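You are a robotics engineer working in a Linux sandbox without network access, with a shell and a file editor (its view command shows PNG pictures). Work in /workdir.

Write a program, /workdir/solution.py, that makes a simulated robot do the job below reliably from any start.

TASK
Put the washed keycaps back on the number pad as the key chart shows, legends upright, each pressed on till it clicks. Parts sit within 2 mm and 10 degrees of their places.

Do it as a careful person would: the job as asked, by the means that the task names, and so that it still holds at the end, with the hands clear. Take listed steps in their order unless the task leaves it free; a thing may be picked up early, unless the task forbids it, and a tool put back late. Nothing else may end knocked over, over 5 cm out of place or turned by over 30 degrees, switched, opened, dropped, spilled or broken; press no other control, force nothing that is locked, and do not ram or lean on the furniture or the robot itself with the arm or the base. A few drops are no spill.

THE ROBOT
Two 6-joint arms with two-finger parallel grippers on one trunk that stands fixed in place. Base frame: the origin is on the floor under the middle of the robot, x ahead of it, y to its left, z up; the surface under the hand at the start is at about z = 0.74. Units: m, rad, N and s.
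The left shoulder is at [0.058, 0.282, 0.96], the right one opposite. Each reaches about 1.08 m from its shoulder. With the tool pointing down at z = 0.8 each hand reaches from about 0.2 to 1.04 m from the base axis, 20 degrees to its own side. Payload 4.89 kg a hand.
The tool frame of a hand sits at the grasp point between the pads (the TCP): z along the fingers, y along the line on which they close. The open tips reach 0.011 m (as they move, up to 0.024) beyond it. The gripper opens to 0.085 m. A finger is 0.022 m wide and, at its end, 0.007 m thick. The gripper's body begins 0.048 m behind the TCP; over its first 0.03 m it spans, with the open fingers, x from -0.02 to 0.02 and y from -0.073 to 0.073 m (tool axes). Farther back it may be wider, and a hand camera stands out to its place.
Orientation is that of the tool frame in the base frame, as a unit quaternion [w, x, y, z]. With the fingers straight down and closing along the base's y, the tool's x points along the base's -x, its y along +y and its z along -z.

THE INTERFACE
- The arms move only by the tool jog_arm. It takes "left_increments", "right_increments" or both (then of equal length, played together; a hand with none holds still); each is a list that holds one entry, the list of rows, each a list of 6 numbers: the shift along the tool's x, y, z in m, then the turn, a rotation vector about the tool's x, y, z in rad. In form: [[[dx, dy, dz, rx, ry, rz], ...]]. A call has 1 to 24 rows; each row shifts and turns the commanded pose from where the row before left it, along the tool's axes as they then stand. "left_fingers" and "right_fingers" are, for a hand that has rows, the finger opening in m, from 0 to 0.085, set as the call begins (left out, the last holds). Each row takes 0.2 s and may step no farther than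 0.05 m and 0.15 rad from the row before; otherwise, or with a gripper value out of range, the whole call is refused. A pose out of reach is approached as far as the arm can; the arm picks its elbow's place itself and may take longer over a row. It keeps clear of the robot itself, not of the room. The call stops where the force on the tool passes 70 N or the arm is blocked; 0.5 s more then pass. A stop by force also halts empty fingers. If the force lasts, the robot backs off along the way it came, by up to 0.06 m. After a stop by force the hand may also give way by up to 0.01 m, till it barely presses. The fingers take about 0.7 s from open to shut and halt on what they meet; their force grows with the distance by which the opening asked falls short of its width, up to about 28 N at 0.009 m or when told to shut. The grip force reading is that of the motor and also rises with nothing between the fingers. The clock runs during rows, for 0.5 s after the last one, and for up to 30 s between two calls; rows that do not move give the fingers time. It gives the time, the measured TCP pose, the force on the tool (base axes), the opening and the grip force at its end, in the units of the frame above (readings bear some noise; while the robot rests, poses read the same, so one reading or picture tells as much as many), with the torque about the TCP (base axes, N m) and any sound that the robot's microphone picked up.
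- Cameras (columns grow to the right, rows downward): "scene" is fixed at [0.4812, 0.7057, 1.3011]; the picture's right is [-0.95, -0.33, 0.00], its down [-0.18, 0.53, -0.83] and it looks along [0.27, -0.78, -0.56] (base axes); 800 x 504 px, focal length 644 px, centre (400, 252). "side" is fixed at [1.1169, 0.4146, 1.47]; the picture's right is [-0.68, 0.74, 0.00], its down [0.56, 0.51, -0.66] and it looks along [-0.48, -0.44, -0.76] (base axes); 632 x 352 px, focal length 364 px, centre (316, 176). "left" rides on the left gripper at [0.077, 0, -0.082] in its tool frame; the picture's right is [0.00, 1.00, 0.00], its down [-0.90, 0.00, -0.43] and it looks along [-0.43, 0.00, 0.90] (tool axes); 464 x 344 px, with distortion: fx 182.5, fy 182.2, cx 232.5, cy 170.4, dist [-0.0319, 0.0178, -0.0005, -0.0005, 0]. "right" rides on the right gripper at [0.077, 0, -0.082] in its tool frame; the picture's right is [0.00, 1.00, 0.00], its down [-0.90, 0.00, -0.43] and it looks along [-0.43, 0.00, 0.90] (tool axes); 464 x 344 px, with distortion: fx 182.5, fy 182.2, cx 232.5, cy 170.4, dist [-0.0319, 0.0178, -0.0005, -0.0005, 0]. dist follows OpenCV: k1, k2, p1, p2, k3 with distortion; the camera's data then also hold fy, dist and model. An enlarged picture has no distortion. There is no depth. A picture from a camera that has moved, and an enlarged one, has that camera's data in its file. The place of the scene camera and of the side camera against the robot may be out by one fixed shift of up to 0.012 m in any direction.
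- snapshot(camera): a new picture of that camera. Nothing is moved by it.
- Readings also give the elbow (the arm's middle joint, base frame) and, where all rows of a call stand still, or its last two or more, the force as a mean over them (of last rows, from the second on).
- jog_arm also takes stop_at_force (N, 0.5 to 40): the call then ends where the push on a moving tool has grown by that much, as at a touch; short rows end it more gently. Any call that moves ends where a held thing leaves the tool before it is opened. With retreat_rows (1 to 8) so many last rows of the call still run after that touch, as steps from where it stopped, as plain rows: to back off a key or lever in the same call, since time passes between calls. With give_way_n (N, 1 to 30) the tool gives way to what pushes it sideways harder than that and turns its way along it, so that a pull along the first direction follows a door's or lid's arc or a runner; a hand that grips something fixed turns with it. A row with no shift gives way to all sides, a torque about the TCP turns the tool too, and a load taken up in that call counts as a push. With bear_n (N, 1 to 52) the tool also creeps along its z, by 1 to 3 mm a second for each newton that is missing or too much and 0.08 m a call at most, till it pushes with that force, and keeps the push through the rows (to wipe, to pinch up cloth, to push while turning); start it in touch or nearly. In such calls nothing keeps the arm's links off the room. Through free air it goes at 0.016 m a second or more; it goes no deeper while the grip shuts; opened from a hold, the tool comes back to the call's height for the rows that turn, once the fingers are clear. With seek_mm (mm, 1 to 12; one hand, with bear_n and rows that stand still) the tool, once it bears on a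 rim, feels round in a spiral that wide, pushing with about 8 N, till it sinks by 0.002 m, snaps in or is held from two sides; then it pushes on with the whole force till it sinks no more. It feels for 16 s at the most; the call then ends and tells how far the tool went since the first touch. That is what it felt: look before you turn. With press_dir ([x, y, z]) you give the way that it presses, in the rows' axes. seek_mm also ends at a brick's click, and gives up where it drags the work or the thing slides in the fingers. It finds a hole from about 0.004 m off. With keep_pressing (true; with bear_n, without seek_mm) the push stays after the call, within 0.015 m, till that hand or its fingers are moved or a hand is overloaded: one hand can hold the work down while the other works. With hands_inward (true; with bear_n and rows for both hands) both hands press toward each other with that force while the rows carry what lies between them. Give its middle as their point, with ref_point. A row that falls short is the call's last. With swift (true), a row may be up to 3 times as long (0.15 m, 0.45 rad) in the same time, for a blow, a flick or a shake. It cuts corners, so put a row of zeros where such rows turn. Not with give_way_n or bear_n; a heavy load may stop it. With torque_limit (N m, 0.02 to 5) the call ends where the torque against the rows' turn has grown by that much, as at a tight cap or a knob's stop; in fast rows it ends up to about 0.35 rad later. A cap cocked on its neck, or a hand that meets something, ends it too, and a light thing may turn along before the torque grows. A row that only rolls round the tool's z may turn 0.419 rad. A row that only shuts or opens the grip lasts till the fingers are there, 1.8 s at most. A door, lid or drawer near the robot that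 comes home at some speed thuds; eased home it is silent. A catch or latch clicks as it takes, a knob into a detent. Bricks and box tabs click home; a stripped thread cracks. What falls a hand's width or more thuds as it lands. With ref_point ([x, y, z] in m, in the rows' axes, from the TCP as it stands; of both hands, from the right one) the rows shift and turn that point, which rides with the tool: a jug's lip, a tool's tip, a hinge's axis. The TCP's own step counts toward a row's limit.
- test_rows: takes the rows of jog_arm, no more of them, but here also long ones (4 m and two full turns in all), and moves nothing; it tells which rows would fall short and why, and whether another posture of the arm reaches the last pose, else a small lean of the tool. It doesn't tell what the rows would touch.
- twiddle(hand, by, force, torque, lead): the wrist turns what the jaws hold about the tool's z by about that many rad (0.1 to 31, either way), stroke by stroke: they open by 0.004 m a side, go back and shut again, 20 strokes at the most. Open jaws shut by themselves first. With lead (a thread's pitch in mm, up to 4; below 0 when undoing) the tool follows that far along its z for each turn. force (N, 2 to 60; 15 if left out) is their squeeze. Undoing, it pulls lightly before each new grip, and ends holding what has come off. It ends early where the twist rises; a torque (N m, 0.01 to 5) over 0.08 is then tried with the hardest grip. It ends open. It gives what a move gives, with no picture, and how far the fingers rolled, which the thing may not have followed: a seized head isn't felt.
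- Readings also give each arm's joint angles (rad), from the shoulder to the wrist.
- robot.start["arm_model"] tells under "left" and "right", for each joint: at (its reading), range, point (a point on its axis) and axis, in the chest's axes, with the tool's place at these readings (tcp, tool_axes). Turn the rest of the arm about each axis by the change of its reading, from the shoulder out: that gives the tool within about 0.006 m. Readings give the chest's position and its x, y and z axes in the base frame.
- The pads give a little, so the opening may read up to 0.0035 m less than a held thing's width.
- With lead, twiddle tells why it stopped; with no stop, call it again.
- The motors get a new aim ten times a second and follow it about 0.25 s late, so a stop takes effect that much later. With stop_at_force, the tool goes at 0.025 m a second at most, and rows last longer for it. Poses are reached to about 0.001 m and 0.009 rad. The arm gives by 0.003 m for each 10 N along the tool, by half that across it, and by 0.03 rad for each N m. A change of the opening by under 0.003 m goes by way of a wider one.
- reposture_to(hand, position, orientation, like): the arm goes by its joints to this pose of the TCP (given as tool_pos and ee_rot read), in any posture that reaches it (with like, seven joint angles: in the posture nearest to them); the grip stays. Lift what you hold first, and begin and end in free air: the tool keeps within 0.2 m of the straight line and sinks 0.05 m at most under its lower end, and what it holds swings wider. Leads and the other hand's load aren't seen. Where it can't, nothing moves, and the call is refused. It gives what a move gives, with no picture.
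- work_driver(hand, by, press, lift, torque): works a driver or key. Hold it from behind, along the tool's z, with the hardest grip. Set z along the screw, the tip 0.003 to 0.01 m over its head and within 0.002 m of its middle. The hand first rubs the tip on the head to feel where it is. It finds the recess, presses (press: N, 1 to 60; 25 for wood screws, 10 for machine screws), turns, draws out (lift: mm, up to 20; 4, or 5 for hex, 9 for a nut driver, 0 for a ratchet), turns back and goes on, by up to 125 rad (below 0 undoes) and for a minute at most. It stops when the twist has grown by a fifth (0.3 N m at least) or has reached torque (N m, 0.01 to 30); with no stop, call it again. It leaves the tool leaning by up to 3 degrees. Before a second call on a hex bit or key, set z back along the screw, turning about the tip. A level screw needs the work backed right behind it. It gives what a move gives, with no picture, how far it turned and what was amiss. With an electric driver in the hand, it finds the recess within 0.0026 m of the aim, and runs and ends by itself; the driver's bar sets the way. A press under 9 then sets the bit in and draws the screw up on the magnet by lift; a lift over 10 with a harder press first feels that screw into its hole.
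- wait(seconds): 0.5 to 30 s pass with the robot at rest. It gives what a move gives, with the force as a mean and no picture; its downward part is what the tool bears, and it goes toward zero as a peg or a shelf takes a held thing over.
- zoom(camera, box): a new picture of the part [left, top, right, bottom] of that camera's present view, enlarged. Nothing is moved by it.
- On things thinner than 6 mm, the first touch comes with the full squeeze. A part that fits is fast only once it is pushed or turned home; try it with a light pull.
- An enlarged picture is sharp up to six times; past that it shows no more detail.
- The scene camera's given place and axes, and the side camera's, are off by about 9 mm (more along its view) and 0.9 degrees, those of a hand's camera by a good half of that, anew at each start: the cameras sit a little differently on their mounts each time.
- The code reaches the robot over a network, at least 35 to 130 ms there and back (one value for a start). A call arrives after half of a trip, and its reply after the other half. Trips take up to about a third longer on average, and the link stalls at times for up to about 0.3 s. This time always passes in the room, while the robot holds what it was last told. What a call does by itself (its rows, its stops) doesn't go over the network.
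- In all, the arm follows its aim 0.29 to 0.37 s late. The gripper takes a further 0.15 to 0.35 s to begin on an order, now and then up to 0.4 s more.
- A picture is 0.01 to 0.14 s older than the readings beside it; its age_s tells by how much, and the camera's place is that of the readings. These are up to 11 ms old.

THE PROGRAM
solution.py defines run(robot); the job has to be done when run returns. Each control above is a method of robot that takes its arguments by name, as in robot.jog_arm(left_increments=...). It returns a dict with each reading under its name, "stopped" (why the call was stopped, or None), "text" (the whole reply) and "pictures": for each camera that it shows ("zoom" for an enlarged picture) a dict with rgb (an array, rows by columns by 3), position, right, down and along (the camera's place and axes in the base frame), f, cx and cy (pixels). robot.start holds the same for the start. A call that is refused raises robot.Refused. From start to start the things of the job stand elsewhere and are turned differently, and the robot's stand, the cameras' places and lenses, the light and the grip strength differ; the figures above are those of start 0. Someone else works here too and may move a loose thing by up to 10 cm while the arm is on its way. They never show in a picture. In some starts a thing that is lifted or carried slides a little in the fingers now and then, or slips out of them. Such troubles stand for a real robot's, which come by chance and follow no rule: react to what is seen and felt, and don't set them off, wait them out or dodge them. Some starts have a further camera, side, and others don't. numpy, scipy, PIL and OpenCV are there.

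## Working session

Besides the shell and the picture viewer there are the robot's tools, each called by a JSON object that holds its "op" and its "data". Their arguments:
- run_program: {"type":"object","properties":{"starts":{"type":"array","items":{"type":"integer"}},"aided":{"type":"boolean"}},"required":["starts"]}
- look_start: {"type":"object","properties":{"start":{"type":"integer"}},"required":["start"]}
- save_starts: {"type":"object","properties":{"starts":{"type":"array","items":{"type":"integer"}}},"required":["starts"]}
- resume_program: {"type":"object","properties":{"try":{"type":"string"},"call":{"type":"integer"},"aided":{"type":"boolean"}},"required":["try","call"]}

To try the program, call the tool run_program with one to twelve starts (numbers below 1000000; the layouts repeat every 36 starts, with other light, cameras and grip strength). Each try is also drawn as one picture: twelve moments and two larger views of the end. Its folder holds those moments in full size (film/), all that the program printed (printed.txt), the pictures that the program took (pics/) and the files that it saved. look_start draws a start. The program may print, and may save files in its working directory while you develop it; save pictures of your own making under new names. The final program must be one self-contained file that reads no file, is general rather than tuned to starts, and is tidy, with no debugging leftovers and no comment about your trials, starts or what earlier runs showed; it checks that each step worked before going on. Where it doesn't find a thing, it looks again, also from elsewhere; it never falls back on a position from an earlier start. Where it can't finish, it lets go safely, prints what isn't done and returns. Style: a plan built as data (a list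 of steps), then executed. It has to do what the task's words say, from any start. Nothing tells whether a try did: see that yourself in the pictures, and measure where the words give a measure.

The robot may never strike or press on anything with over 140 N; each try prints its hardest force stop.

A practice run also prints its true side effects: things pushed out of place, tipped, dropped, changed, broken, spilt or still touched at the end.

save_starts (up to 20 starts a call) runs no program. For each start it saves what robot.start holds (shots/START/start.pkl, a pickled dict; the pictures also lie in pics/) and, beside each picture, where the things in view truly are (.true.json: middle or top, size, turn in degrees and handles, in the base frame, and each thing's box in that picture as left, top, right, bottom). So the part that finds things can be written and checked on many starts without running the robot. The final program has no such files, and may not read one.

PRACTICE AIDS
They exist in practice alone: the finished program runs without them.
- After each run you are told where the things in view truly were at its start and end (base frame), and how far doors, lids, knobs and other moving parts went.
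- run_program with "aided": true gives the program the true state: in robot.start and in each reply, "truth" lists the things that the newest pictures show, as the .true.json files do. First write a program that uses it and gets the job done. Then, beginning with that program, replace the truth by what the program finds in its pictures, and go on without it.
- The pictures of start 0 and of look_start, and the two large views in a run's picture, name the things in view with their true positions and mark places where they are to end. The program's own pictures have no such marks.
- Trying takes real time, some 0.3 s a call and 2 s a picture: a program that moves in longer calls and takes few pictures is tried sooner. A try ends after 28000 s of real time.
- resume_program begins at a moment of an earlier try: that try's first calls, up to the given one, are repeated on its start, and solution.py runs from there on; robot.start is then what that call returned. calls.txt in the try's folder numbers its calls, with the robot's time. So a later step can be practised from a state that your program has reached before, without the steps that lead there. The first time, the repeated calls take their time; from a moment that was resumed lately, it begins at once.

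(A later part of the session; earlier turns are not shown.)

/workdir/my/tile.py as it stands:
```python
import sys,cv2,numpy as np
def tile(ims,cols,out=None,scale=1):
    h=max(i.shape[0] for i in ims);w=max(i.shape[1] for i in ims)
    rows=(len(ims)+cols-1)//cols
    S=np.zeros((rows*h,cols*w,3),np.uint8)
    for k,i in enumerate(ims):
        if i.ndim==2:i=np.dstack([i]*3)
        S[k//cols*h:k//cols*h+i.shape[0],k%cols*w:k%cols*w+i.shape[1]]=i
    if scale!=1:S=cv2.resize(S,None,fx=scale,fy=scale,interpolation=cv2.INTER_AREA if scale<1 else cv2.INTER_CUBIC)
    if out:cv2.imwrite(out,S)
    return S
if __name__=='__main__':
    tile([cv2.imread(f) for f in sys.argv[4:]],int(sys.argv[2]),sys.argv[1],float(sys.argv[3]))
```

View /workdir/my/v1.png

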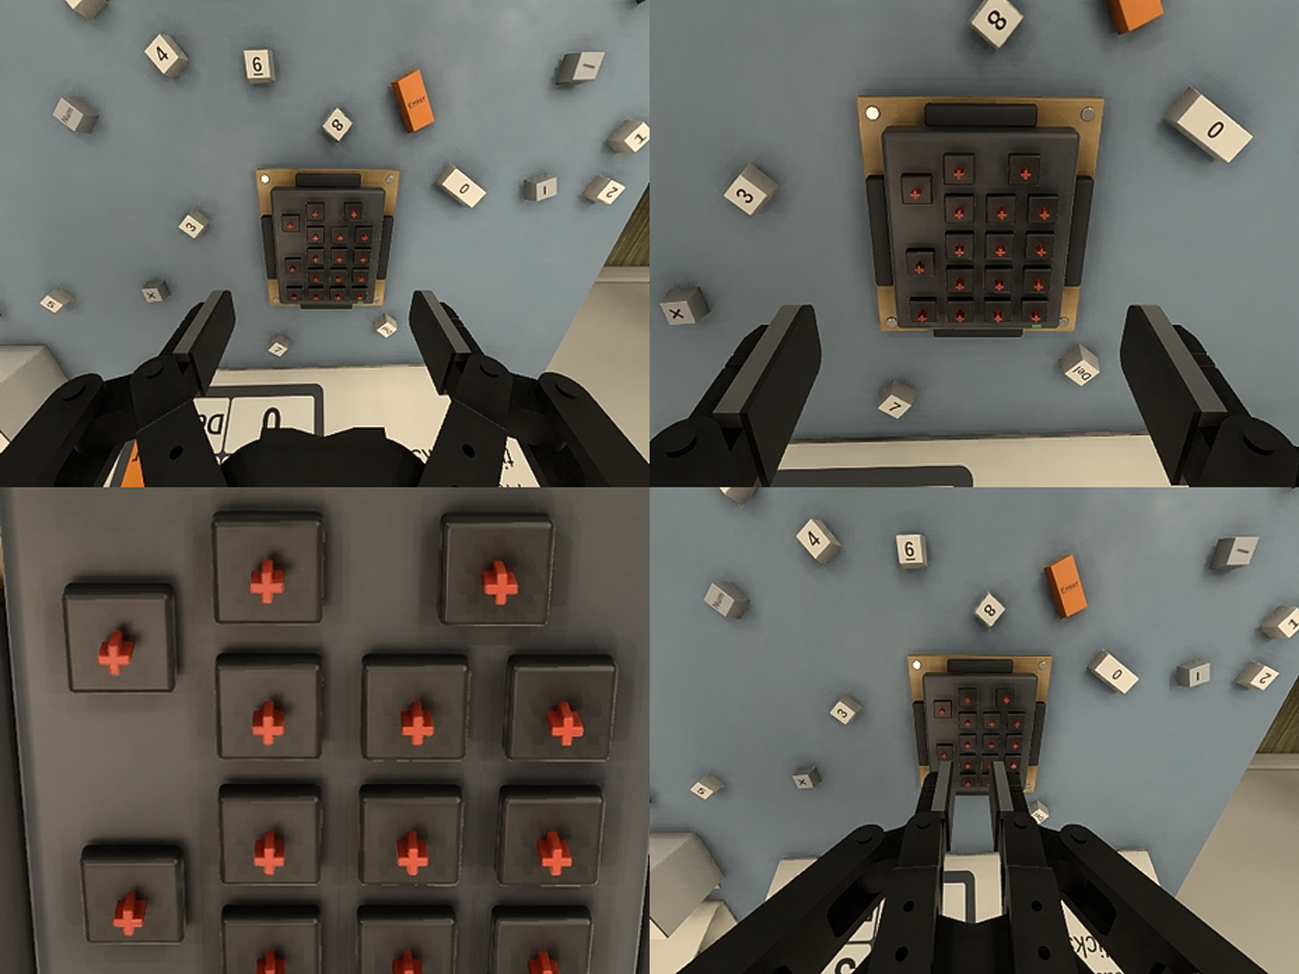

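View /workdir/runs/003_start0/pics/005_zoom.png

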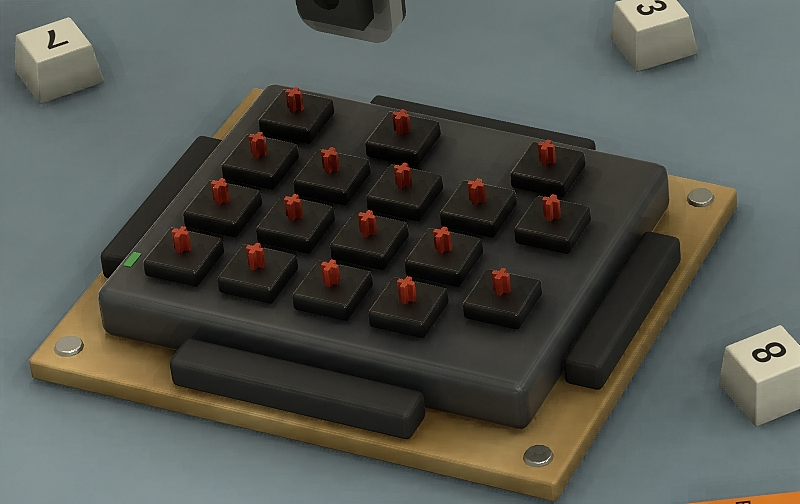

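```bash
cd /workdir; cat > my/base.py <<'E'
import numpy as np, cv2, pickle
from scipy.spatial.transform import Rotation as Rot
np.set_printoptions(suppress=True,linewidth=200)
def q2R(q): return Rot.from_quat([q[1],q[2],q[3],q[0]]).as_matrix()
DOWN=np.diag([-1.,1,-1])
def Rz(a): return Rot.from_rotvec([0,0,a]).as_matrix()
def Ry(a): return Rot.from_rotvec([0,a,0]).as_matrix()
def Rx(a): return Rot.from_rotvec([a,0,0]).as_matrix()
def camR(c): return np.array([c['right'],c['down'],c['along']]).T
class Arm:
    def __init__(s,robot,side,log=None):
        s.r=robot;s.side=side;s.last=robot.start;s.log=[] if log is None else log
        s.cp,s.cR=s.p,s.R
        s.cams=robot.start['pictures'] if side in robot.start['pictures'] else {c:robot.snapshot(camera=c)['pictures'][c] for c in (side,'scene')}
        c=s.cams[side]
        s.mR=s.R.T@camR(c);s.mp=s.R.T@(c['position']-s.p)
    @property
    def p(s): return np.array(s.last[s.side+'_tool_pos'])
    @property
    def R(s): return q2R(s.last[s.side+'_ee_rot'])
    def rows(s,p,R,step=0.04,turn=0.14):
        p0,R0=s.cp,s.cR
        rv=Rot.from_matrix(R0.T@R).as_rotvec()
        n=max(1,int(np.ceil(max(np.linalg.norm(p-p0)/step,np.linalg.norm(rv)/turn))))
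        out=[];Rc=R0
        for i in range(n):
            out.append([*map(float,Rc.T@(p-p0)/n),*map(float,rv/n)]);Rc=Rc@Rot.from_rotvec(rv/n).as_matrix()
        return out
    def jog(s,rows,fingers=None,**k):
        if fingers is not None:k[s.side+'_fingers']=fingers
        s.last=s.r.jog_arm(**{s.side+'_increments':[rows]},**k)
        ex=[l for l in s.last['text'].split('\n') if not l.startswith(('left','right','clock','chest'))]
        if ex:print('   >>',' | '.join(ex))
        return s.last
    def show(s,tag=''):
        print(tag,'cmd',s.cp.round(4),'err',((s.p-s.cp)*1e3).round(1),'rot',(Rot.from_matrix(s.R@s.cR.T).as_rotvec()*1e3).round(0),'F',s.last.get(s.side+'_mean force',s.last[s.side+'_force']),'w',s.last[s.side+'_width'],s.last[s.side+'_finger_force'],s.last['stopped'],s.last['clock'])
    def go(s,p,R=None,fingers=None,step=0.04,still=0,tag='',**k):
        p=np.array(p,float);R=s.cR if R is None else R
        rows=s.rows(p,R,step)+[[0]*6]*still
        for i in range(0,len(rows),24):
            s.jog(rows[i:i+24],fingers,**k)
            if s.last['stopped']:break
        s.cp,s.cR=p,R
        s.show(tag)
        if s.last['stopped']: s.cp=s.p
    def zoom(s,box,cam=None,tag=''):
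        r=s.r.zoom(camera=cam or s.side,box=[int(b) for b in box]);pic=r['pictures']['zoom']
        s.log.append(dict(pic=pic,p=s.p,R=s.R,tag=tag,box=box,truth=r.get('truth'),w=s.last[s.side+'_width'],cam=cam or s.side,cp=s.cp,cR=s.cR));return r
    def look(s,P,z=4,cam=None,tag=''):
        c=s.cams[cam or s.side];H,W=c['rgb'].shape[:2]
        if cam: q=camR(c).T@(np.array(P)-c['position'])
        else: q=(s.R@s.mR).T@(np.array(P)-s.p-s.R@s.mp)
        u=c['f']*q[0]/q[2]+c['cx'];v=c['f']*q[1]/q[2]+c['cy']
        w,h=W/z/2,H/z/2
        u=np.clip(u,w,W-w);v=np.clip(v,h,H-h)
        return s.zoom([u-w,v-h,u+w,v+h],cam,tag)
    def save(s,name='log.pkl'): pickle.dump(s.log,open(name,'wb'))
E
cat my/base.py > solution.py; cat >> solution.py <<'E'
def run(robot):
    a=Arm(robot,'left')
    print(a.mp,a.mR)
    C=np.array([0.808,0.088,0.765])
    a.go([0.80,0.085,0.86],DOWN)
    for i in range(3): a.go(a.cp)
    for d in ([.0002,0,0],[.0002,0,0],[.0002,0,0],[.0002,0,0],[-.0005,0,0],[0,.0005,0],[0,-.0005,0],[0,0,.001],[0,0,-.001],[0,0,-.01],[0,0,0],[0,0,0]):
        a.go(a.cp+d)
    r=a.look(C,4,tag='cal');print(r['text'],r.keys())
    for yaw,z,dx,dy in [(0,.82,0,0),(0,.82,.06,0),(0,.82,.04,.04),(1.5,.82,0,0),(1.5,.82,0,0.06),(2.7,.82,0,0),(2.7,.82,-.05,0.03),(-1.5,.82,0,0),(-1.5,.82,0,-.06),(-2.6,.82,0,0),(0,.80,0.03,0),(0,.90,0.03,0)]:
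        if abs(yaw+1.5)<.01 and dy==0: a.go(a.cp,DOWN)
        a.go([C[0]+dx,C[1]+dy,z],Rz(yaw)@DOWN,still=2)
        print(a.last['left_joint angles'],a.last['left_ee_rot'])
        a.look(C,2.8 if z<.85 else 4,tag='cal')
    for R in (Ry(.43)@DOWN,Ry(-.4)@DOWN,Rx(.4)@DOWN,Rx(-.4)@DOWN):
        a.go(C-R[:,2]*.075,R,still=2);a.look(C,3.3,tag='cal')
    a.save()
E
```

```text
(no output)
```

{"op": "run_program", "data": {"starts": [0], "aided": true}}

```text
start 0: the program ran to its end; ended at 62 s after 50 calls; force stops 0; side effects: none; picture: runs/004_start0/film.png
truly, at the start (base frame, m): num lock keycap middle [0.717, -0.088, 0.746], turned 136.0 degrees; divide keycap middle [0.686, 0.257, 0.746], turned -179.0 degrees; times keycap middle [0.869, -0.073, 0.746], turned -175.0 degrees; minus keycap middle [0.767, 0.261, 0.746], turned -158.0 degrees; one keycap middle [0.729, 0.314, 0.746], turned 148.0 degrees; two keycap middle [0.769, 0.313, 0.746], turned -112.0 degrees; three keycap middle [0.799, -0.022, 0.746], turned 136.0 degrees; four keycap middle [0.683, -0.015, 0.746], turned 127.0 degrees; five keycap middle [0.879, -0.172, 0.746], turned 39.0 degrees; six keycap middle [0.687, 0.044, 0.746], turned 92.0 degrees; seven keycap middle [0.94, 0.039, 0.746], turned 52.0 degrees; eight keycap middle [0.722, 0.096, 0.746], turned -39.0 degrees; nine keycap middle [0.651, -0.059, 0.746], turned -58.0 degrees; plus keycap middle [0.632, 0.289, 0.746], turned 49.0 degrees; enter keycap middle [0.708, 0.149, 0.746], turned 118.0 degrees; zero keycap middle [0.766, 0.196, 0.746], turned 56.0 degrees
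truly, at the end (base frame, m): num lock keycap middle [0.717, -0.088, 0.746], turned 136.0 degrees; divide keycap middle [0.686, 0.257, 0.746], turned -179.0 degrees; times keycap middle [0.869, -0.073, 0.746], turned -175.0 degrees; minus keycap middle [0.767, 0.261, 0.746], turned -158.0 degrees; one keycap middle [0.729, 0.314, 0.746], turned 148.0 degrees; two keycap middle [0.769, 0.313, 0.746], turned -112.0 degrees; three keycap middle [0.855, -0.034, 0.746], turned 123.0 degrees; four keycap middle [0.683, -0.015, 0.746], turned 127.0 degrees; five keycap middle [0.879, -0.172, 0.746], turned 39.0 degrees; six keycap middle [0.687, 0.044, 0.746], turned 92.0 degrees; seven keycap middle [0.94, 0.039, 0.746], turned 52.0 degrees; eight keycap middle [0.722, 0.096, 0.746], turned -39.0 degrees; nine keycap middle [0.651, -0.059, 0.746], turned -58.0 degrees; plus keycap middle [0.632, 0.289, 0.746], turned 49.0 degrees; enter keycap middle [0.708, 0.149, 0.746], turned 118.0 degrees; zero keycap middle [0.766, 0.196, 0.746], turned 56.0 degrees
0.1 None 20.4
[0.236, 1.11, 0.0, 0.684, 1.794, 1.571, 0.236] [0.0, 0.0, 1.0, 0.0]
 cmd [0.848 0.128 0.82 ] err [ 0.2 -0.5  0.3] rot [0. 0. 0.] F [0.09, 0.46, -0.14] w 0.0852 0.2 None 22.1
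[0.195, 1.004, 0.0, 0.894, 1.899, 1.571, 0.195] [0.0, 0.0, 1.0, 0.0]
 cmd [0.808 0.088 0.82 ] err [-0.4  0.3 -0.3] rot [ 3. -0. -1.] F [0.04, -0.24, -0.25] w 0.0852 0.0 None 25.6
[0.253, 0.942, 0.0, 1.014, 1.957, 1.574, 1.752] [0.001, -0.681, 0.732, 0.001]
 cmd [0.808 0.148 0.82 ] err [ 0.   0.2 -0.2] rot [ 3. -0. -1.] F [-0.18, 0.73, -0.35] w 0.0852 0.1 None 27.3
[0.18, 0.888, 0.0, 1.121, 2.009, 1.573, 1.679] [0.001, -0.681, 0.732, 0.001]
 cmd [0.808 0.088 0.82 ] err [-0.2  0.  -0.6] rot [-2.  2. -2.] F [0.18, -0.43, 0.16] w 0.0852 0.0 None 30.4
[0.253, 0.944, 0.0, 1.012, 1.955, 1.569, 2.951] [0.001, 0.976, -0.22, -0.001]
 cmd [0.758 0.118 0.82 ] err [-0.6  0.2 -0.4] rot [-2.  2. -2.] F [-0.52, 0.27, -0.1] w 0.0852 0.1 None 32.1
[0.23, 0.806, 0.0, 1.278, 2.082, 1.569, 2.929] [0.001, 0.976, -0.22, -0.001]
 cmd [0.758 0.118 0.82 ] err [-0.6  0.1 -0.2] rot [-2. -2.  2.] F [0.6, 0.3, -0.3] w 0.0852 0.1 None 37.0
 cmd [0.808 0.088 0.82 ] err [-0.1 -0.2 -0.1] rot [3. 3. 3.] F [0.18, -0.15, 0.02] w 0.0852 0.0 None 40.4
[0.255, 0.946, 0.0, 1.007, 1.95, 1.573, -1.244] [-0.002, 0.681, 0.733, 0.0]
 cmd [0.808 0.028 0.82 ] err [-0.2 -0.4 -0.3] rot [-1.  1.  1.] F [-0.21, -0.48, 0.04] w 0.0852 0.2 None 42.1
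[0.323, 1.016, 0.0, 0.871, 1.887, 1.569, -1.175] [0.0, 0.681, 0.732, -0.001]
 cmd [0.808 0.088 0.82 ] err [ 0.  -0.1 -0.5] rot [-3.  3.  3.] F [-0.35, 0.16, -0.06] w 0.0852 0.0 None 45.0
[0.253, 0.944, 0.0, 1.011, 1.953, 1.567, -2.346] [0.001, 0.963, 0.269, -0.002]
 cmd [0.838 0.088 0.8  ] err [-0.2  0.4 -1.3] rot [0. 4. 4.] F [0.12, 0.02, -0.21] w 0.0852 0.0 None 50.1
[0.244, 1.042, 0.0, 0.874, 1.915, 1.571, 0.246] [-0.002, -0.002, 1.0, 0.0]
 cmd [0.838 0.088 0.9  ] err [-0.1  0.9 -0.6] rot [0. 0. 2.] F [-0.26, 0.19, 0.28] w 0.0852 0.0 None 52.0
[0.243, 0.958, 0.0, 0.775, 1.733, 1.571, 0.246] [0.0, -0.001, 1.0, 0.0]
 cmd [0.8393 0.088  0.8332] err [-1.2  1.3 21.2] rot [  -4. -145.    1.] F [0.3, -0.4, 0.1] w 0.0852 0.0 None 54.0
 cmd [0.7788 0.088  0.8341] err [-0.9  0.8 11.5] rot [  -2. -147.   -0.] F [-0.07, 0.36, 0.51] w 0.0852 0.1 None 56.7
 cmd [0.808  0.0588 0.8341] err [-1.   1.  15.5] rot [  -4. -146.    3.] F [-0.28, -0.09, -0.14] w 0.0852 0.1 None 59.0
 cmd [0.808  0.1172 0.8341] err [-1.5 -0.3 16.2] rot [  -2. -147.    1.] F [-0.17, -0.44, 0.24] w 0.0852 0.1 None 61.6
```

```bash
cd /workdir; cut -c1-300 runs/004_start0/printed.txt | head -30; cd runs/004_start0/pics; python3 ../../../my/tile.py /workdir/my/v1.png 5 0.7 0*_zoom.png
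```

```text
[ 0.0767  0.     -0.082 ] [[ 0.0006 -0.9033 -0.429 ]
 [ 1.      0.0007  0.0001]
 [ 0.0002 -0.429   0.9033]]
 cmd [0.8   0.085 0.86 ] err [-1.1  0.3  0.4] rot [0. 2. 0.] F [0.1, 0.0, -1.3] w 0.0852 0.0 None 2.7
 cmd [0.8   0.085 0.86 ] err [-1.2  0.2  0.3] rot [0. 0. 0.] F [0.37, -0.06, -0.2] w 0.0852 0.1 None 3.6
 cmd [0.8   0.085 0.86 ] err [-1.2  0.2  0.4] rot [0. 0. 0.] F [-0.29, 0.11, 0.17] w 0.0852 0.0 None 4.6
 cmd [0.8   0.085 0.86 ] err [-1.2  0.2  0.4] rot [0. 0. 0.] F [0.1, -0.08, -0.01] w 0.0852 0.0 None 5.6
 cmd [0.8002 0.085  0.86  ] err [-1.4  0.2  0.3] rot [0. 0. 0.] F [-0.3, 0.1, 0.0] w 0.0852 0.0 None 6.5
 cmd [0.8004 0.085  0.86  ] err [-0.6  0.4  0.4] rot [0. 0. 0.] F [0.5, 0.4, -0.1] w 0.0852 0.2 None 7.5
 cmd [0.8006 0.085  0.86  ] err [-0.8  0.4  0.5] rot [0. 0. 0.] F [0.5, 0.0, 0.6] w 0.0852 0.1 None 8.5
 cmd [0.8008 0.085  0.86  ] err [-1.   0.4  0.4] rot [0. 0. 0.] F [0.3, -0.2, 0.7] w 0.0852 0.0 None 9.4
 cmd [0.8003 0.085  0.86  ] err [-0.5  0.4  0.4] rot [0. 0. 0.] F [-0.4, -0.6, 1.0] w 0.0852 0.1 None 10.4
 cmd [0.8003 0.0855 0.86  ] err [-0.5 -0.1  0.4] rot [0. 0. 0.] F [-0.2, 0.9, 0.2] w 0.0852 0.1 None 11.4
 cmd [0.8003 0.085  0.86  ] err [-0.4  0.3 -0.8] rot [0. 0. 0.] F [0.4, -0.3, 0.2] w 0.0852 0.1 None 12.3
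 cmd [0.8003 0.085  0.861 ] err [-0.3 -0.5 -0.7] rot [0. 0. 0.] F [0.0, 0.7, 0.0] w 0.0852 0.1 None 13.3
 cmd [0.8003 0.085  0.86  ] err [-0.4  0.3 -0.8] rot [0. 0. 0.] F [0.4, -0.3, -0.2] w 0.0852 0.0 None 14.3
 cmd [0.8003 0.085  0.85  ] err [-0.5 -0.1 -0.7] rot [0. 0. 0.] F [-0.5, 0.5, -0.4] w 0.0852 0.1 None 15.3
 cmd [0.8003 0.085  0.85  ] err [-0.4  0.  -0.4] rot [0. 0. 0.] F [-0.19, 0.07, 0.01] w 0.0852 0.1 None 16.2
 cmd [0.8003 0.085  0.85  ] err [-0.5  0.  -0.4] rot [0. 0. 0.] F [-0.31, 0.26, -0.08] w 0.0852 0.1 None 17.2
3.98 times; it has an f, cx and cy of its own dict_keys(['stopped', 'text', '3.98 times; it has an f, cx and cy of its own', 'truth', 'pictures'])
 cmd [0.808 0.088 0.82 ] err [-0.9 -0.4 -0.5] rot [0. 0. 0.] F [0.39, -0.05, -0.49] w 0.0852 0.1 None 18.7
[0.255, 0.942, 0.0, 1.016, 1.96, 1.571, 0.255] [0.0, 0.0, 1.0, 0.0]
 cmd [0.868 0.088 0.82 ] err [-0.2  0.1 -0.3] rot [0. 0. 0.] F [0.31, 0.0, 0.29] w 0.0852 0.1 None 20.4
[0.236, 1.11, 0.0, 0.684, 1.794, 1.571, 0.236] [0.0, 0.0, 1.0, 0.0]
 cmd [0.848 0.128 0.82 ] err [ 0.2 -0.5  0.3] rot [0. 0. 0.] F [0.09, 0.46, -0.14] w 0.0852 0.2 None 22.1
[0.195, 1.004, 0.0, 0.894, 1.899, 1.571, 0.195] [0.0, 0.0, 1.0, 0.0]
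 cmd [0.808 0.088 0.82 ] err [-0.4  0.3 -0.3] rot [ 3. -0. -1.] F [0.04, -0.24, -0.25] w 0.0852 0.0 None 25.6
[0.253, 0.942, 0.0, 1.014, 1.957, 1.574, 1.752] [0.001, -0.681, 0.732, 0.001]
 cmd [0.808 0.148 0.82 ] err [ 0.   0.2 -0.2] rot [ 3. -0. -1.] F [-0.18, 0.73, -0.35] w 0.0852 0.1 None 27.3
[0.18, 0.888, 0.0, 1.121, 2.009, 1.573, 1.679] [0.001, -0.681, 0.732, 0.001]
```

View /workdir/my/v1.png

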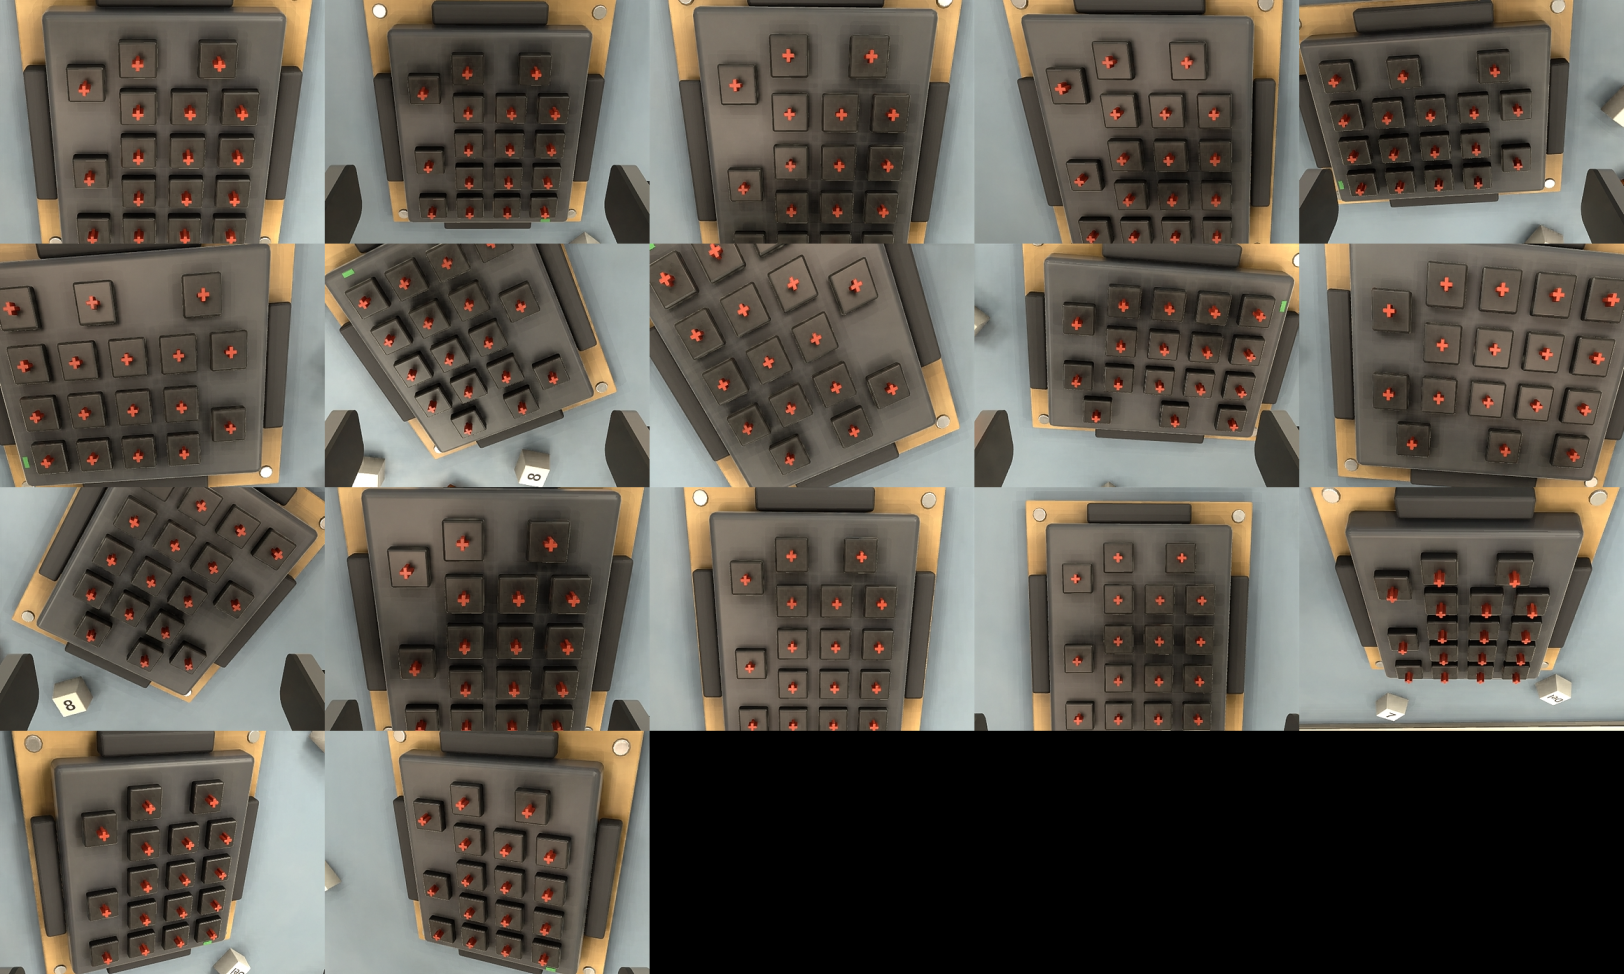

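```bash
cd /workdir; cat > my/cal1.py <<'E'
import sys;sys.path.insert(0,'my')
from base import *
from scipy.optimize import least_squares
from tile import tile
L=pickle.load(open('runs/004_start0/log.pkl','rb'))
G=np.array([(0,0),(1,0),(2,0),(3,0),(0,1),(1,1),(2,1),(3,1.5),(0,2),(1,2),(2,2),(0,3),(1,3),(2,3),(3,3.5),(.5,4),(2,4)])
G=np.c_[2-G[:,1],1.5-G[:,0],0*G[:,0]]
def stems(rgb):
    f=rgb.astype(np.float32)
    red=f[...,0]-np.maximum(f[...,1],f[...,2])*1.35
    m=(red>8).astype(np.uint8)
    n,lab,st,ce=cv2.connectedComponentsWithStats(m)
    out=[]
    for i in range(1,n):
        x,y,w,h,a=st[i]
        if a<40 or x<2 or y<2 or x+w>m.shape[1]-2 or y+h>m.shape[0]-2 or w>70 or h>70:continue
        mm=cv2.dilate((lab==i).astype(np.uint8),np.ones((3,3)))>0
        ys,xs=np.nonzero(mm);v=f[...,0][mm]
        top=np.percentile(v,92)
        wgt=np.clip((v-.7*top)/(.2*top),0,1)
        out.append([*ce[i],(xs*wgt).sum()/wgt.sum(),(ys*wgt).sum()/wgt.sum()])
    return np.array(out)
def proj(x,c):
    P=(G*x[10])@Rz(x[9]).T+x[6:9]
    R=camR(c);U,_,V=np.linalg.svd(R);R=U@V
    p=c['position']+R@x[:3];R=R@Rot.from_rotvec(x[3:6]).as_matrix()
    q=(P-p)@R
    return q[:,:2]/q[:,2:]*c['f']*x[11]+[c['cx']-.5,c['cy']-.5]
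S=[stems(l['pic']['rgb']) for l in L]
for sel in (slice(0,2),slice(2,4)):
  for free in (0,1):
    x=np.array([0,0,0,0,0,0,.822,.088,.768,0,.019,1])
    for it,th in enumerate((40,30,20,10,5)):
        M=[]
        for l,s in zip(L,S):
            u=proj(x,l['pic']);d=np.linalg.norm(u[:,None]-s[None,:,sel],axis=2)
            j=d.argmin(0);ok=d.min(0)<th;M.append((j[ok],s[ok,sel]))
        def res(x): return np.concatenate([(proj(x,l['pic'])[j]-s).ravel() for l,(j,s) in zip(L,M)]+[[(x[11]-1)*(0 if free and it>2 else 1e6)]])
        r=least_squares(res,x,x_scale=1e-3,loss='soft_l1');x=r.x
    print(x.round(5),len(r.fun),r.fun.std())
    print([ (proj(x,l['pic'])[j]-s).mean(0).round(1).tolist() for l,(j,s) in zip(L,M)])
    print([ (proj(x,l['pic'])[j]-s).std(0).round(1).tolist() for l,(j,s) in zip(L,M)])
E
python3 my/cal1.py
```

```text
[-0.00031 -0.00141 -0.00572  0.00015  0.01049 -0.00296  0.81993  0.0902   0.76801  0.00028  0.01907  1.     ] 529 0.40903456166737373
[[-0.0, 0.3], [0.2, 0.3], [-0.5, -0.4], [0.1, 0.1], [-0.2, -0.1], [0.4, 1.1], [-0.1, -0.2], [0.0, -0.4], [-0.4, 0.3], [0.0, -0.0], [0.3, -0.3], [0.2, -0.2], [0.3, -0.2], [-0.0, -0.3], [0.1, 0.4], [-0.6, 0.6], [-0.0, -0.6]]
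[[0.1, 0.1], [0.1, 0.2], [0.2, 0.1], [0.1, 0.1], [0.1, 0.1], [0.1, 0.2], [0.1, 0.2], [0.2, 0.2], [0.1, 0.3], [0.2, 0.2], [0.1, 0.1], [0.1, 0.2], [0.1, 0.1], [0.2, 0.1], [0.1, 0.6], [0.1, 0.1], [0.1, 0.1]]
[-0.0003  -0.00142 -0.00544  0.00008  0.01047 -0.00298  0.81993  0.0902   0.768    0.00029  0.01907  0.99806] 529 0.40794387978247004
[[-0.0, 0.2], [0.2, 0.2], [-0.5, -0.4], [0.1, 0.1], [-0.2, -0.1], [0.4, 1.1], [-0.1, -0.2], [0.0, -0.4], [-0.5, 0.3], [0.0, -0.0], [0.3, -0.3], [0.2, -0.2], [0.3, -0.1], [-0.0, -0.3], [0.1, 0.4], [-0.6, 0.6], [-0.0, -0.6]]
[[0.1, 0.1], [0.1, 0.2], [0.2, 0.2], [0.1, 0.1], [0.1, 0.1], [0.2, 0.2], [0.1, 0.2], [0.1, 0.2], [0.1, 0.3], [0.2, 0.2], [0.1, 0.1], [0.1, 0.2], [0.1, 0.1], [0.2, 0.1], [0.1, 0.6], [0.1, 0.1], [0.1, 0.1]]
[-0.00038 -0.00124 -0.00576  0.00081  0.0109  -0.00253  0.81992  0.0902   0.77037  0.00004  0.01906  1.     ] 529 0.42683116995546605
[[0.0, 0.2], [0.3, 0.3], [-0.4, -0.4], [0.1, -0.0], [-0.2, -0.2], [0.3, 1.3], [-0.0, -0.4], [-0.0, -0.4], [-0.6, 0.4], [0.0, -0.1], [0.3, -0.1], [0.3, -0.4], [0.3, -0.0], [0.0, -0.2], [0.1, 0.3], [-0.7, 0.6], [-0.0, -0.7]]
[[0.1, 0.1], [0.1, 0.1], [0.1, 0.2], [0.1, 0.1], [0.1, 0.1], [0.2, 0.2], [0.1, 0.3], [0.1, 0.1], [0.2, 0.2], [0.2, 0.1], [0.1, 0.2], [0.1, 0.2], [0.1, 0.1], [0.1, 0.1], [0.2, 0.2], [0.2, 0.1], [0.1, 0.1]]
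[-0.00038 -0.00123 -0.00599  0.00085  0.01092 -0.00251  0.81992  0.0902   0.77037  0.00003  0.01906  1.00164] 529 0.42578441436169573
[[0.1, 0.2], [0.3, 0.3], [-0.4, -0.4], [0.1, -0.0], [-0.2, -0.2], [0.3, 1.3], [-0.0, -0.4], [-0.0, -0.4], [-0.6, 0.4], [0.0, -0.1], [0.3, -0.1], [0.3, -0.4], [0.3, -0.1], [0.0, -0.2], [0.1, 0.3], [-0.7, 0.6], [-0.0, -0.7]]
[[0.1, 0.1], [0.1, 0.1], [0.1, 0.2], [0.1, 0.1], [0.1, 0.1], [0.2, 0.2], [0.1, 0.3], [0.1, 0.1], [0.2, 0.2], [0.2, 0.1], [0.1, 0.2], [0.1, 0.2], [0.1, 0.1], [0.1, 0.1], [0.2, 0.2], [0.2, 0.1], [0.1, 0.1]]
```

```bash
cd /workdir; cat my/base.py > solution.py; cat >> solution.py <<'E'
def run(robot):
    a=Arm(robot,'left')
    C=np.array([0.8199,0.0902,0.7704])
    a.go([0.74,0.02,0.775],DOWN,0.016,still=2)
    for z in (.767,.766,.765,.764,.763,.762,.761):
        a.go([0.74,0.02,z],still=3)
    a.go([0.74,0.02,0.80],fingers=0.03)
    R=Rz(np.radians(51))@DOWN
    a.go([.722,.096,.80],R,still=2)
    a.look([.722,.096,.752],4,tag='above')
    a.go([.722,.096,.7705],R,still=2)
    a.look([.722,.096,.752],4,tag='down')
    a.go(a.cp,fingers=0.0,still=4,tag='grip')
    a.look([.722,.096,.752],6,tag='grip')
    a.look([.722,.096,.752],6,'scene',tag='grip')
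    a.go([.722,.096,.82],R,still=2)
    S=C+[.01905,.5*.01905,0]
    a.go([S[0],S[1],.82],DOWN,still=2)
    a.look(a.p-[0,0,.02],6,tag='held')
    a.go([S[0],S[1],.804],DOWN,still=2)
    a.go(a.cp+np.r_[(S-a.p)[:2],0],still=2)
    a.look(a.p-[0,0,.02],6,tag='held')
    for i in range(22):
        a.go(a.cp-[0,0,.001],still=3,tag='press')
        if i%5==3: a.look(S,6,'scene')
        if abs(a.last['left_force'][2])>25:break
    a.look(a.p-[0,0,.02],6,tag='held');a.look(S,6,'scene')
    a.go(a.cp,fingers=0.03,still=4,tag='open')
    a.go(a.cp+[0,0,.02],still=2)
    a.look(S+[0,0,.008],6,tag='on');r=a.look(S,6,'scene')
    print([t for t in r['truth'] if 'eight' in t['name']])
    a.save()
E
```

```text
(no output)
```

{"op": "run_program", "data": {"starts": [0], "aided": true}}

```text
start 0: the program ran to its end; ended at 70 s after 54 calls; force stops 0; side effects: none; picture: runs/005_start0/film.png
truly, at the start (base frame, m): num lock keycap middle [0.717, -0.088, 0.746], turned 136.0 degrees; divide keycap middle [0.686, 0.257, 0.746], turned -179.0 degrees; times keycap middle [0.869, -0.073, 0.746], turned -175.0 degrees; minus keycap middle [0.767, 0.261, 0.746], turned -158.0 degrees; one keycap middle [0.729, 0.314, 0.746], turned 148.0 degrees; two keycap middle [0.769, 0.313, 0.746], turned -112.0 degrees; three keycap middle [0.799, -0.022, 0.746], turned 136.0 degrees; four keycap middle [0.683, -0.015, 0.746], turned 127.0 degrees; five keycap middle [0.879, -0.172, 0.746], turned 39.0 degrees; six keycap middle [0.687, 0.044, 0.746], turned 92.0 degrees; seven keycap middle [0.94, 0.039, 0.746], turned 52.0 degrees; eight keycap middle [0.722, 0.096, 0.746], turned -39.0 degrees; nine keycap middle [0.651, -0.059, 0.746], turned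 -58.0 degrees; plus keycap middle [0.632, 0.289, 0.746], turned 49.0 degrees; enter keycap middle [0.708, 0.149, 0.746], turned 118.0 degrees; zero keycap middle [0.766, 0.196, 0.746], turned 56.0 degrees
truly, at the end (base frame, m): num lock keycap middle [0.717, -0.088, 0.746], turned 136.0 degrees; divide keycap middle [0.686, 0.257, 0.746], turned -179.0 degrees; times keycap middle [0.869, -0.073, 0.746], turned -175.0 degrees; minus keycap middle [0.767, 0.261, 0.746], turned -158.0 degrees; one keycap middle [0.729, 0.314, 0.746], turned 148.0 degrees; two keycap middle [0.769, 0.313, 0.746], turned -112.0 degrees; three keycap middle [0.799, -0.022, 0.746], turned 136.0 degrees; four keycap middle [0.683, -0.015, 0.746], turned 127.0 degrees; five keycap middle [0.879, -0.172, 0.746], turned 39.0 degrees; six keycap middle [0.687, 0.044, 0.746], turned 92.0 degrees; seven keycap middle [0.94, 0.039, 0.746], turned 52.0 degrees; eight keycap middle [0.839, 0.1, 0.771], turned -90.0 degrees; nine keycap middle [0.651, -0.059, 0.746], turned -58.0 degrees; plus keycap middle [0.632, 0.289, 0.746], turned 49.0 degrees; enter keycap middle [0.708, 0.149, 0.746], turned 118.0 degrees; zero keycap middle [0.766, 0.196, 0.746], turned 56.0 degrees
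.0158 28.0 None 35.9
press cmd [0.8385 0.1007 0.799 ] err [ 0.3 -0.4  0.3] rot [2. 2. 2.] F [-0.27, 0.17, 0.17] w 0.0158 28.1 None 37.6
press cmd [0.8385 0.1007 0.798 ] err [ 0.  -0.6  0.4] rot [0. 2. 2.] F [-0.01, -0.51, 0.14] w 0.0158 27.7 None 39.2
press cmd [0.8385 0.1007 0.797 ] err [ 0.1 -0.8  0.3] rot [2. 2. 2.] F [0.12, -0.47, 0.22] w 0.0158 27.9 None 40.9
press cmd [0.8385 0.1007 0.796 ] err [ 0.1 -0.8  0.9] rot [2. 0. 2.] F [0.36, -0.17, 0.85] w 0.0158 28.1 None 42.5
   >> heard: snap
press cmd [0.8385 0.1007 0.795 ] err [ 0.  -1.   0.9] rot [2. 0. 2.] F [0.18, -0.5, 1.41] w 0.0158 27.9 None 44.1
press cmd [0.8385 0.1007 0.794 ] err [-0.1 -0.7  1.9] rot [2. 0. 2.] F [0.01, -1.33, 2.45] w 0.0158 27.8 None 45.8
press cmd [0.8385 0.1007 0.793 ] err [-0.1 -0.7  2.9] rot [2. 0. 2.] F [-0.82, -0.45, 4.63] w 0.0158 28.0 None 47.3
press cmd [0.8385 0.1007 0.792 ] err [-0.1 -0.7  3.9] rot [2. 0. 2.] F [-0.99, -0.67, 6.18] w 0.0158 27.8 None 48.9
press cmd [0.8385 0.1007 0.791 ] err [-0.1 -0.7  4.9] rot [2. 0. 2.] F [-1.52, -0.23, 8.05] w 0.0158 27.5 None 50.5
press cmd [0.8385 0.1007 0.79  ] err [ 0.  -0.7  5.9] rot [2. 0. 2.] F [-2.04, 0.02, 10.33] w 0.0158 27.6 None 52.0
press cmd [0.8385 0.1007 0.789 ] err [ 0.  -0.7  6.9] rot [2. 0. 2.] F [-3.13, 0.52, 13.42] w 0.0158 28.1 None 53.7
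press cmd [0.8385 0.1007 0.788 ] err [ 0.1 -0.7  7.9] rot [2. 0. 2.] F [-2.95, 0.1, 13.67] w 0.0158 27.5 None 55.3
press cmd [0.8385 0.1007 0.787 ] err [ 0.1 -0.8  8.9] rot [2. 0. 2.] F [-3.91, 0.74, 15.39] w 0.0158 28.0 None 56.9
press cmd [0.8385 0.1007 0.786 ] err [ 0.2 -0.8  9.9] rot [ 2. -2.  2.] F [-4.39, 0.49, 17.34] w 0.0158 27.3 None 58.4
press cmd [0.8385 0.1007 0.785 ] err [ 0.3 -0.8 10.9] rot [ 2. -2.  2.] F [-4.91, 1.16, 19.23] w 0.0158 27.1 None 60.0
press cmd [0.8385 0.1007 0.784 ] err [ 0.4 -0.8 11.9] rot [ 2. -2.  2.] F [-5.48, 1.18, 21.06] w 0.0158 28.0 None 61.7
press cmd [0.8385 0.1007 0.783 ] err [ 0.3 -0.9 12.9] rot [ 4. -6.  2.] F [-3.11, 1.39, 22.25] w 0.0158 27.5 None 63.3
press cmd [0.8385 0.1007 0.782 ] err [ 0.4 -0.9 13.8] rot [ 4. -6.  2.] F [-3.7, 1.77, 23.69] w 0.0158 27.8 None 64.9
open cmd [0.8385 0.1007 0.782 ] err [ 0.4 -0.9 13.9] rot [ 4. -6.  2.] F [0.14, 0.0, -0.1] w 0.0304 0.1 None 68.4
 cmd [0.8385 0.1007 0.802 ] err [ 0.2  0.  -0.3] rot [0. 2. 2.] F [0.22, 0.1, -0.17] w 0.0304 0.0 None 69.7
[{'name': 'eight keycap', 'centre': [0.839, 0.1, 0.771], 'size': [0.018, 0.018, 0.012], 'yaw': -90.0, 'tilt': 0, 'foot_top_z': [0.765, 0.777]}]
```

```bash
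cd /workdir; cut -c1-300 runs/005_start0/printed.txt | head -24; cd runs/005_start0/pics; python3 - <<'E'
import sys,glob,cv2;sys.path.insert(0,'/workdir/my')
from tile import tile
ims=[cv2.imread(f) for f in sorted(glob.glob('*zoom.png'))]
ims=[i if i.shape[1]<500 else i[78:426,168:632] for i in ims]
tile(ims,5,'/workdir/my/v1.png',.8)
E
```

```text
 cmd [0.74  0.02  0.775] err [-1.  -1.2  0.4] rot [2. 0. 2.] F [0.49, -0.73, -0.5] w 0.0161 0.0 None 3.1
 cmd [0.74  0.02  0.767] err [-0.9 -1.3  0.4] rot [ 0. -2.  2.] F [0.25, -0.25, -0.09] w 0.0161 0.2 None 4.7
 cmd [0.74  0.02  0.766] err [ 0.3 -0.8  0.4] rot [ 0. -2.  2.] F [-0.02, 0.19, 0.12] w 0.0161 0.0 None 6.3
 cmd [0.74  0.02  0.765] err [ 0.2 -0.8  1.4] rot [ 0. -2.  2.] F [0.01, -0.06, 0.08] w 0.0161 0.1 None 7.8
 cmd [0.74  0.02  0.764] err [ 0.1 -0.9  0.2] rot [ 0. -2.  2.] F [-0.05, 0.02, 0.04] w 0.0161 0.2 None 9.4
 cmd [0.74  0.02  0.763] err [ 0.1 -0.9  1.1] rot [ 0. -2.  2.] F [0.02, 0.0, 2.42] w 0.0161 0.0 None 11.0
 cmd [0.74  0.02  0.762] err [ 0.1 -0.8  2.1] rot [-2. -2.  2.] F [0.8, -1.17, 4.16] w 0.0159 0.0 None 12.6
 cmd [0.74  0.02  0.761] err [ 0.1 -0.9  3.1] rot [ 0. -2.  2.] F [-0.87, -0.11, 6.22] w 0.0159 0.1 None 14.1
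 cmd [0.74 0.02 0.8 ] err [-0.6 -0.5  0. ] rot [ 0. -2.  2.] F [-0.2, 0.6, -0.8] w 0.0297 0.0 None 15.7
 cmd [0.722 0.096 0.8  ] err [-0.3 -0.1  0.6] rot [-3. -4. -3.] F [-0.41, 0.25, -0.09] w 0.0297 0.1 None 18.3
 cmd [0.722  0.096  0.7705] err [ 0.1 -0.4  0.3] rot [-3.  1.  6.] F [0.14, -0.15, -0.3] w 0.0297 0.1 None 19.8
grip cmd [0.722  0.096  0.7705] err [ 0.1 -0.4  0.4] rot [0. 0. 3.] F [0.07, -0.04, 0.14] w 0.0158 27.9 None 22.1
 cmd [0.722 0.096 0.82 ] err [-0.7  0.8  0.5] rot [-3.  1.  3.] F [-0.2, 0.01, 0.41] w 0.0158 27.4 None 23.9
 cmd [0.839  0.0997 0.82  ] err [ 0.  -0.4 -0.5] rot [2. 2. 0.] F [-0.01, 0.01, -0.04] w 0.0158 27.6 None 26.5
 cmd [0.839  0.0997 0.804 ] err [ 0.5 -0.9 -0.6] rot [2. 2. 2.] F [0.17, 0.54, -0.1] w 0.0158 27.6 None 28.0
 cmd [0.8385 0.1007 0.804 ] err [ 0.7 -1.1 -0.9] rot [2. 2. 2.] F [-0.32, 0.11, -0.21] w 0.0158 27.5 None 29.4
press cmd [0.8385 0.1007 0.803 ] err [ 0.7 -1.1  0.1] rot [2. 2. 2.] F [0.06, -0.06, -0.08] w 0.0158 27.3 None 31.2
press cmd [0.8385 0.1007 0.802 ] err [ 0.3 -0.3  0.4] rot [2. 2. 2.] F [-0.03, 0.04, -0.13] w 0.0158 27.5 None 32.8
press cmd [0.8385 0.1007 0.801 ] err [-0.1 -0.4  0.2] rot [2. 2. 2.] F [0.05, 0.2, 0.18] w 0.0158 28.1 None 34.3
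press cmd [0.8385 0.1007 0.8   ] err [ 0.  -0.5  0.6] rot [2. 2. 2.] F [-0.01, -0.02, 0.14] w 0.0158 28.0 None 35.9
press cmd [0.8385 0.1007 0.799 ] err [ 0.3 -0.4  0.3] rot [2. 2. 2.] F [-0.27, 0.17, 0.17] w 0.0158 28.1 None 37.6
press cmd [0.8385 0.1007 0.798 ] err [ 0.  -0.6  0.4] rot [0. 2. 2.] F [-0.01, -0.51, 0.14] w 0.0158 27.7 None 39.2
press cmd [0.8385 0.1007 0.797 ] err [ 0.1 -0.8  0.3] rot [2. 2. 2.] F [0.12, -0.47, 0.22] w 0.0158 27.9 None 40.9
press cmd [0.8385 0.1007 0.796 ] err [ 0.1 -0.8  0.9] rot [2. 0. 2.] F [0.36, -0.17, 0.85] w 0.0158 28.1 None 42.5
```

View /workdir/my/v1.png

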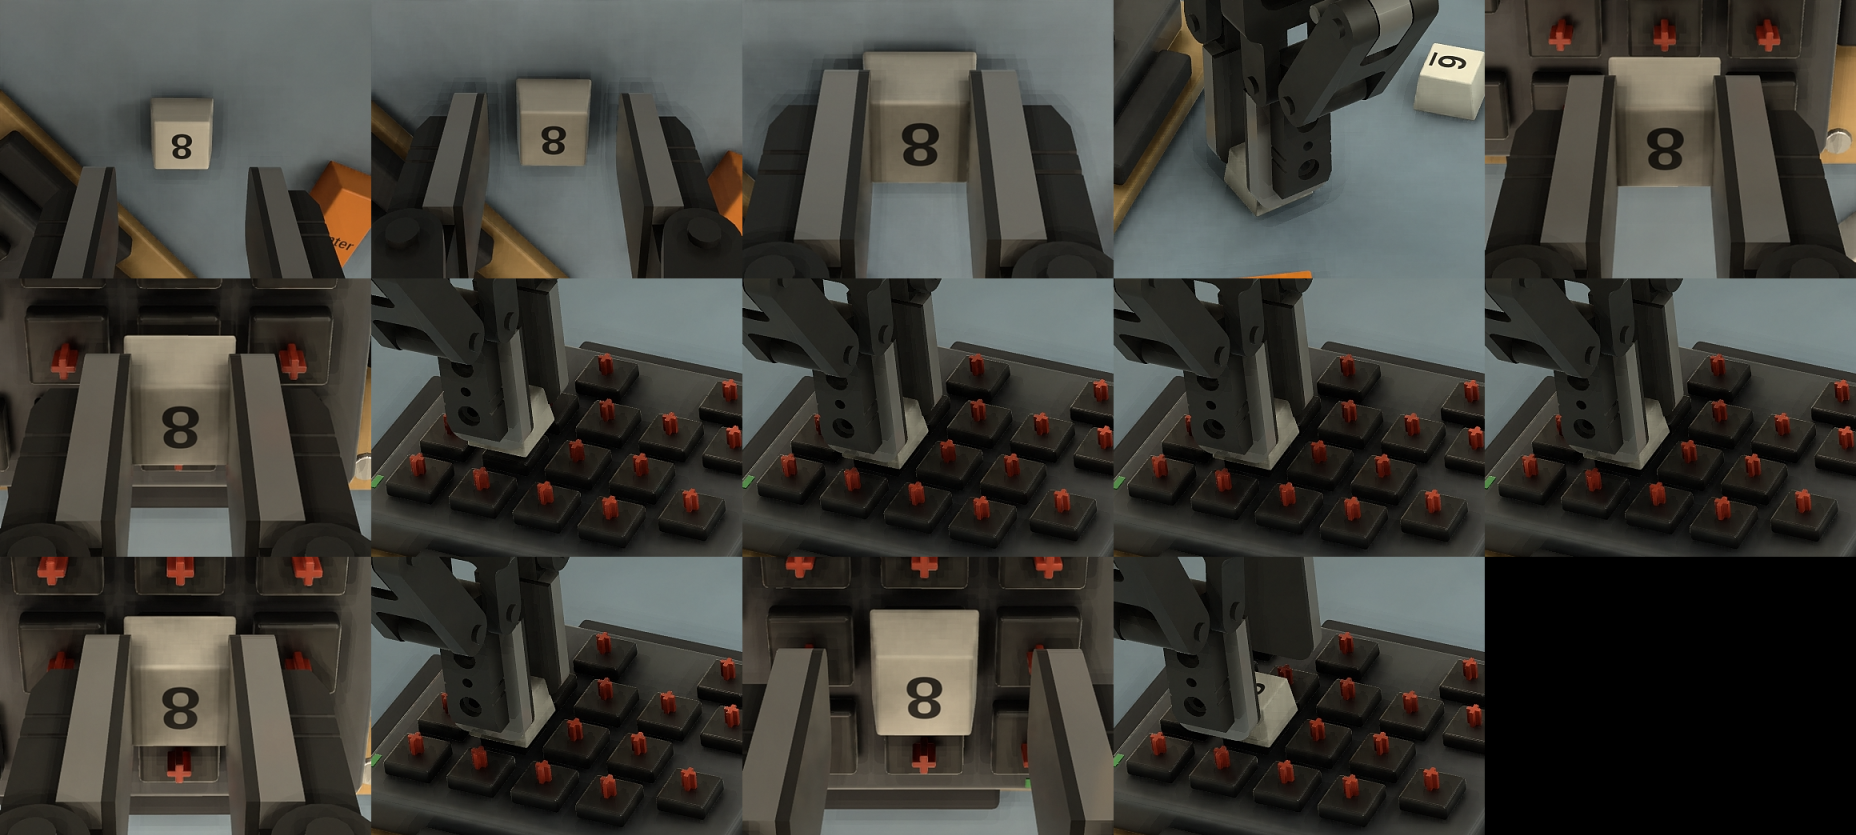

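```bash
cd /workdir; cat my/base.py > solution.py; cat >> solution.py <<'E'
def tr(a,n):
    r=a.look([.82,.09,.77],5,'scene')
    print('TRUTH',[t for t in r['truth'] if n in t['name']])
def fine(a,p):
    for i in range(2):
        e=np.array(p)-a.p
        if np.abs(e).max()<.0005:break
        a.go(a.cp+e*.8,tag='fine')
def run(robot):
    a=Arm(robot,'left')
    C=np.array([0.8199,0.0902,0.7704])
    R=Rz(np.radians(51))@DOWN
    a.go([.722,.096,.80],R,0.03)
    a.go([.722,.096,.773],R);fine(a,[.722,.096,.773])
    a.go(a.cp,fingers=0.0,still=4,tag='grip');h=a.p[2]-.74
    a.go([.722,.096,.82],R)
    S=C+[.01905,.5*.01905,0]
    a.go([S[0],S[1],.82],DOWN)
    a.go([S[0],S[1],.772+h],DOWN);fine(a,a.cp)
    a.go(a.cp-[0,0,.004],still=2)
    c=a.cp.copy()
    for d in ([1,0,0],[-1,0,0],[0,1,0],[0,-1,0]):
        for k in (1,2,3,4):
            a.go(c+np.array(d)*k*.001,still=3,tag='side');print('   off',((a.p-S)*1e3).round(1))
            if np.linalg.norm(a.last['left_mean force'])>2:break
        a.go(c)
    tr(a,'eight')
    a.go(a.cp,fingers=0.022,still=4,tag='open')
    a.go(a.cp+[0,0,.012])
    tr(a,'eight');a.look(S+[0,0,.008],6,tag='on')
    a.go(a.cp,fingers=0.0,still=4,tag='shut')
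    a.go([*a.cp[:2],.777+.024+.004])
    for i in range(8):
        a.go(a.cp-[0,0,.001],still=3,tag='press')
    tr(a,'eight')
    a.go(a.cp+[0,0,.02],still=2)
    a.go(a.cp,fingers=0.03,still=4,tag='open')
    tr(a,'eight');a.look(S+[0,0,.008],6,tag='on')
    a.save()
E
```

```text
(no output)
```

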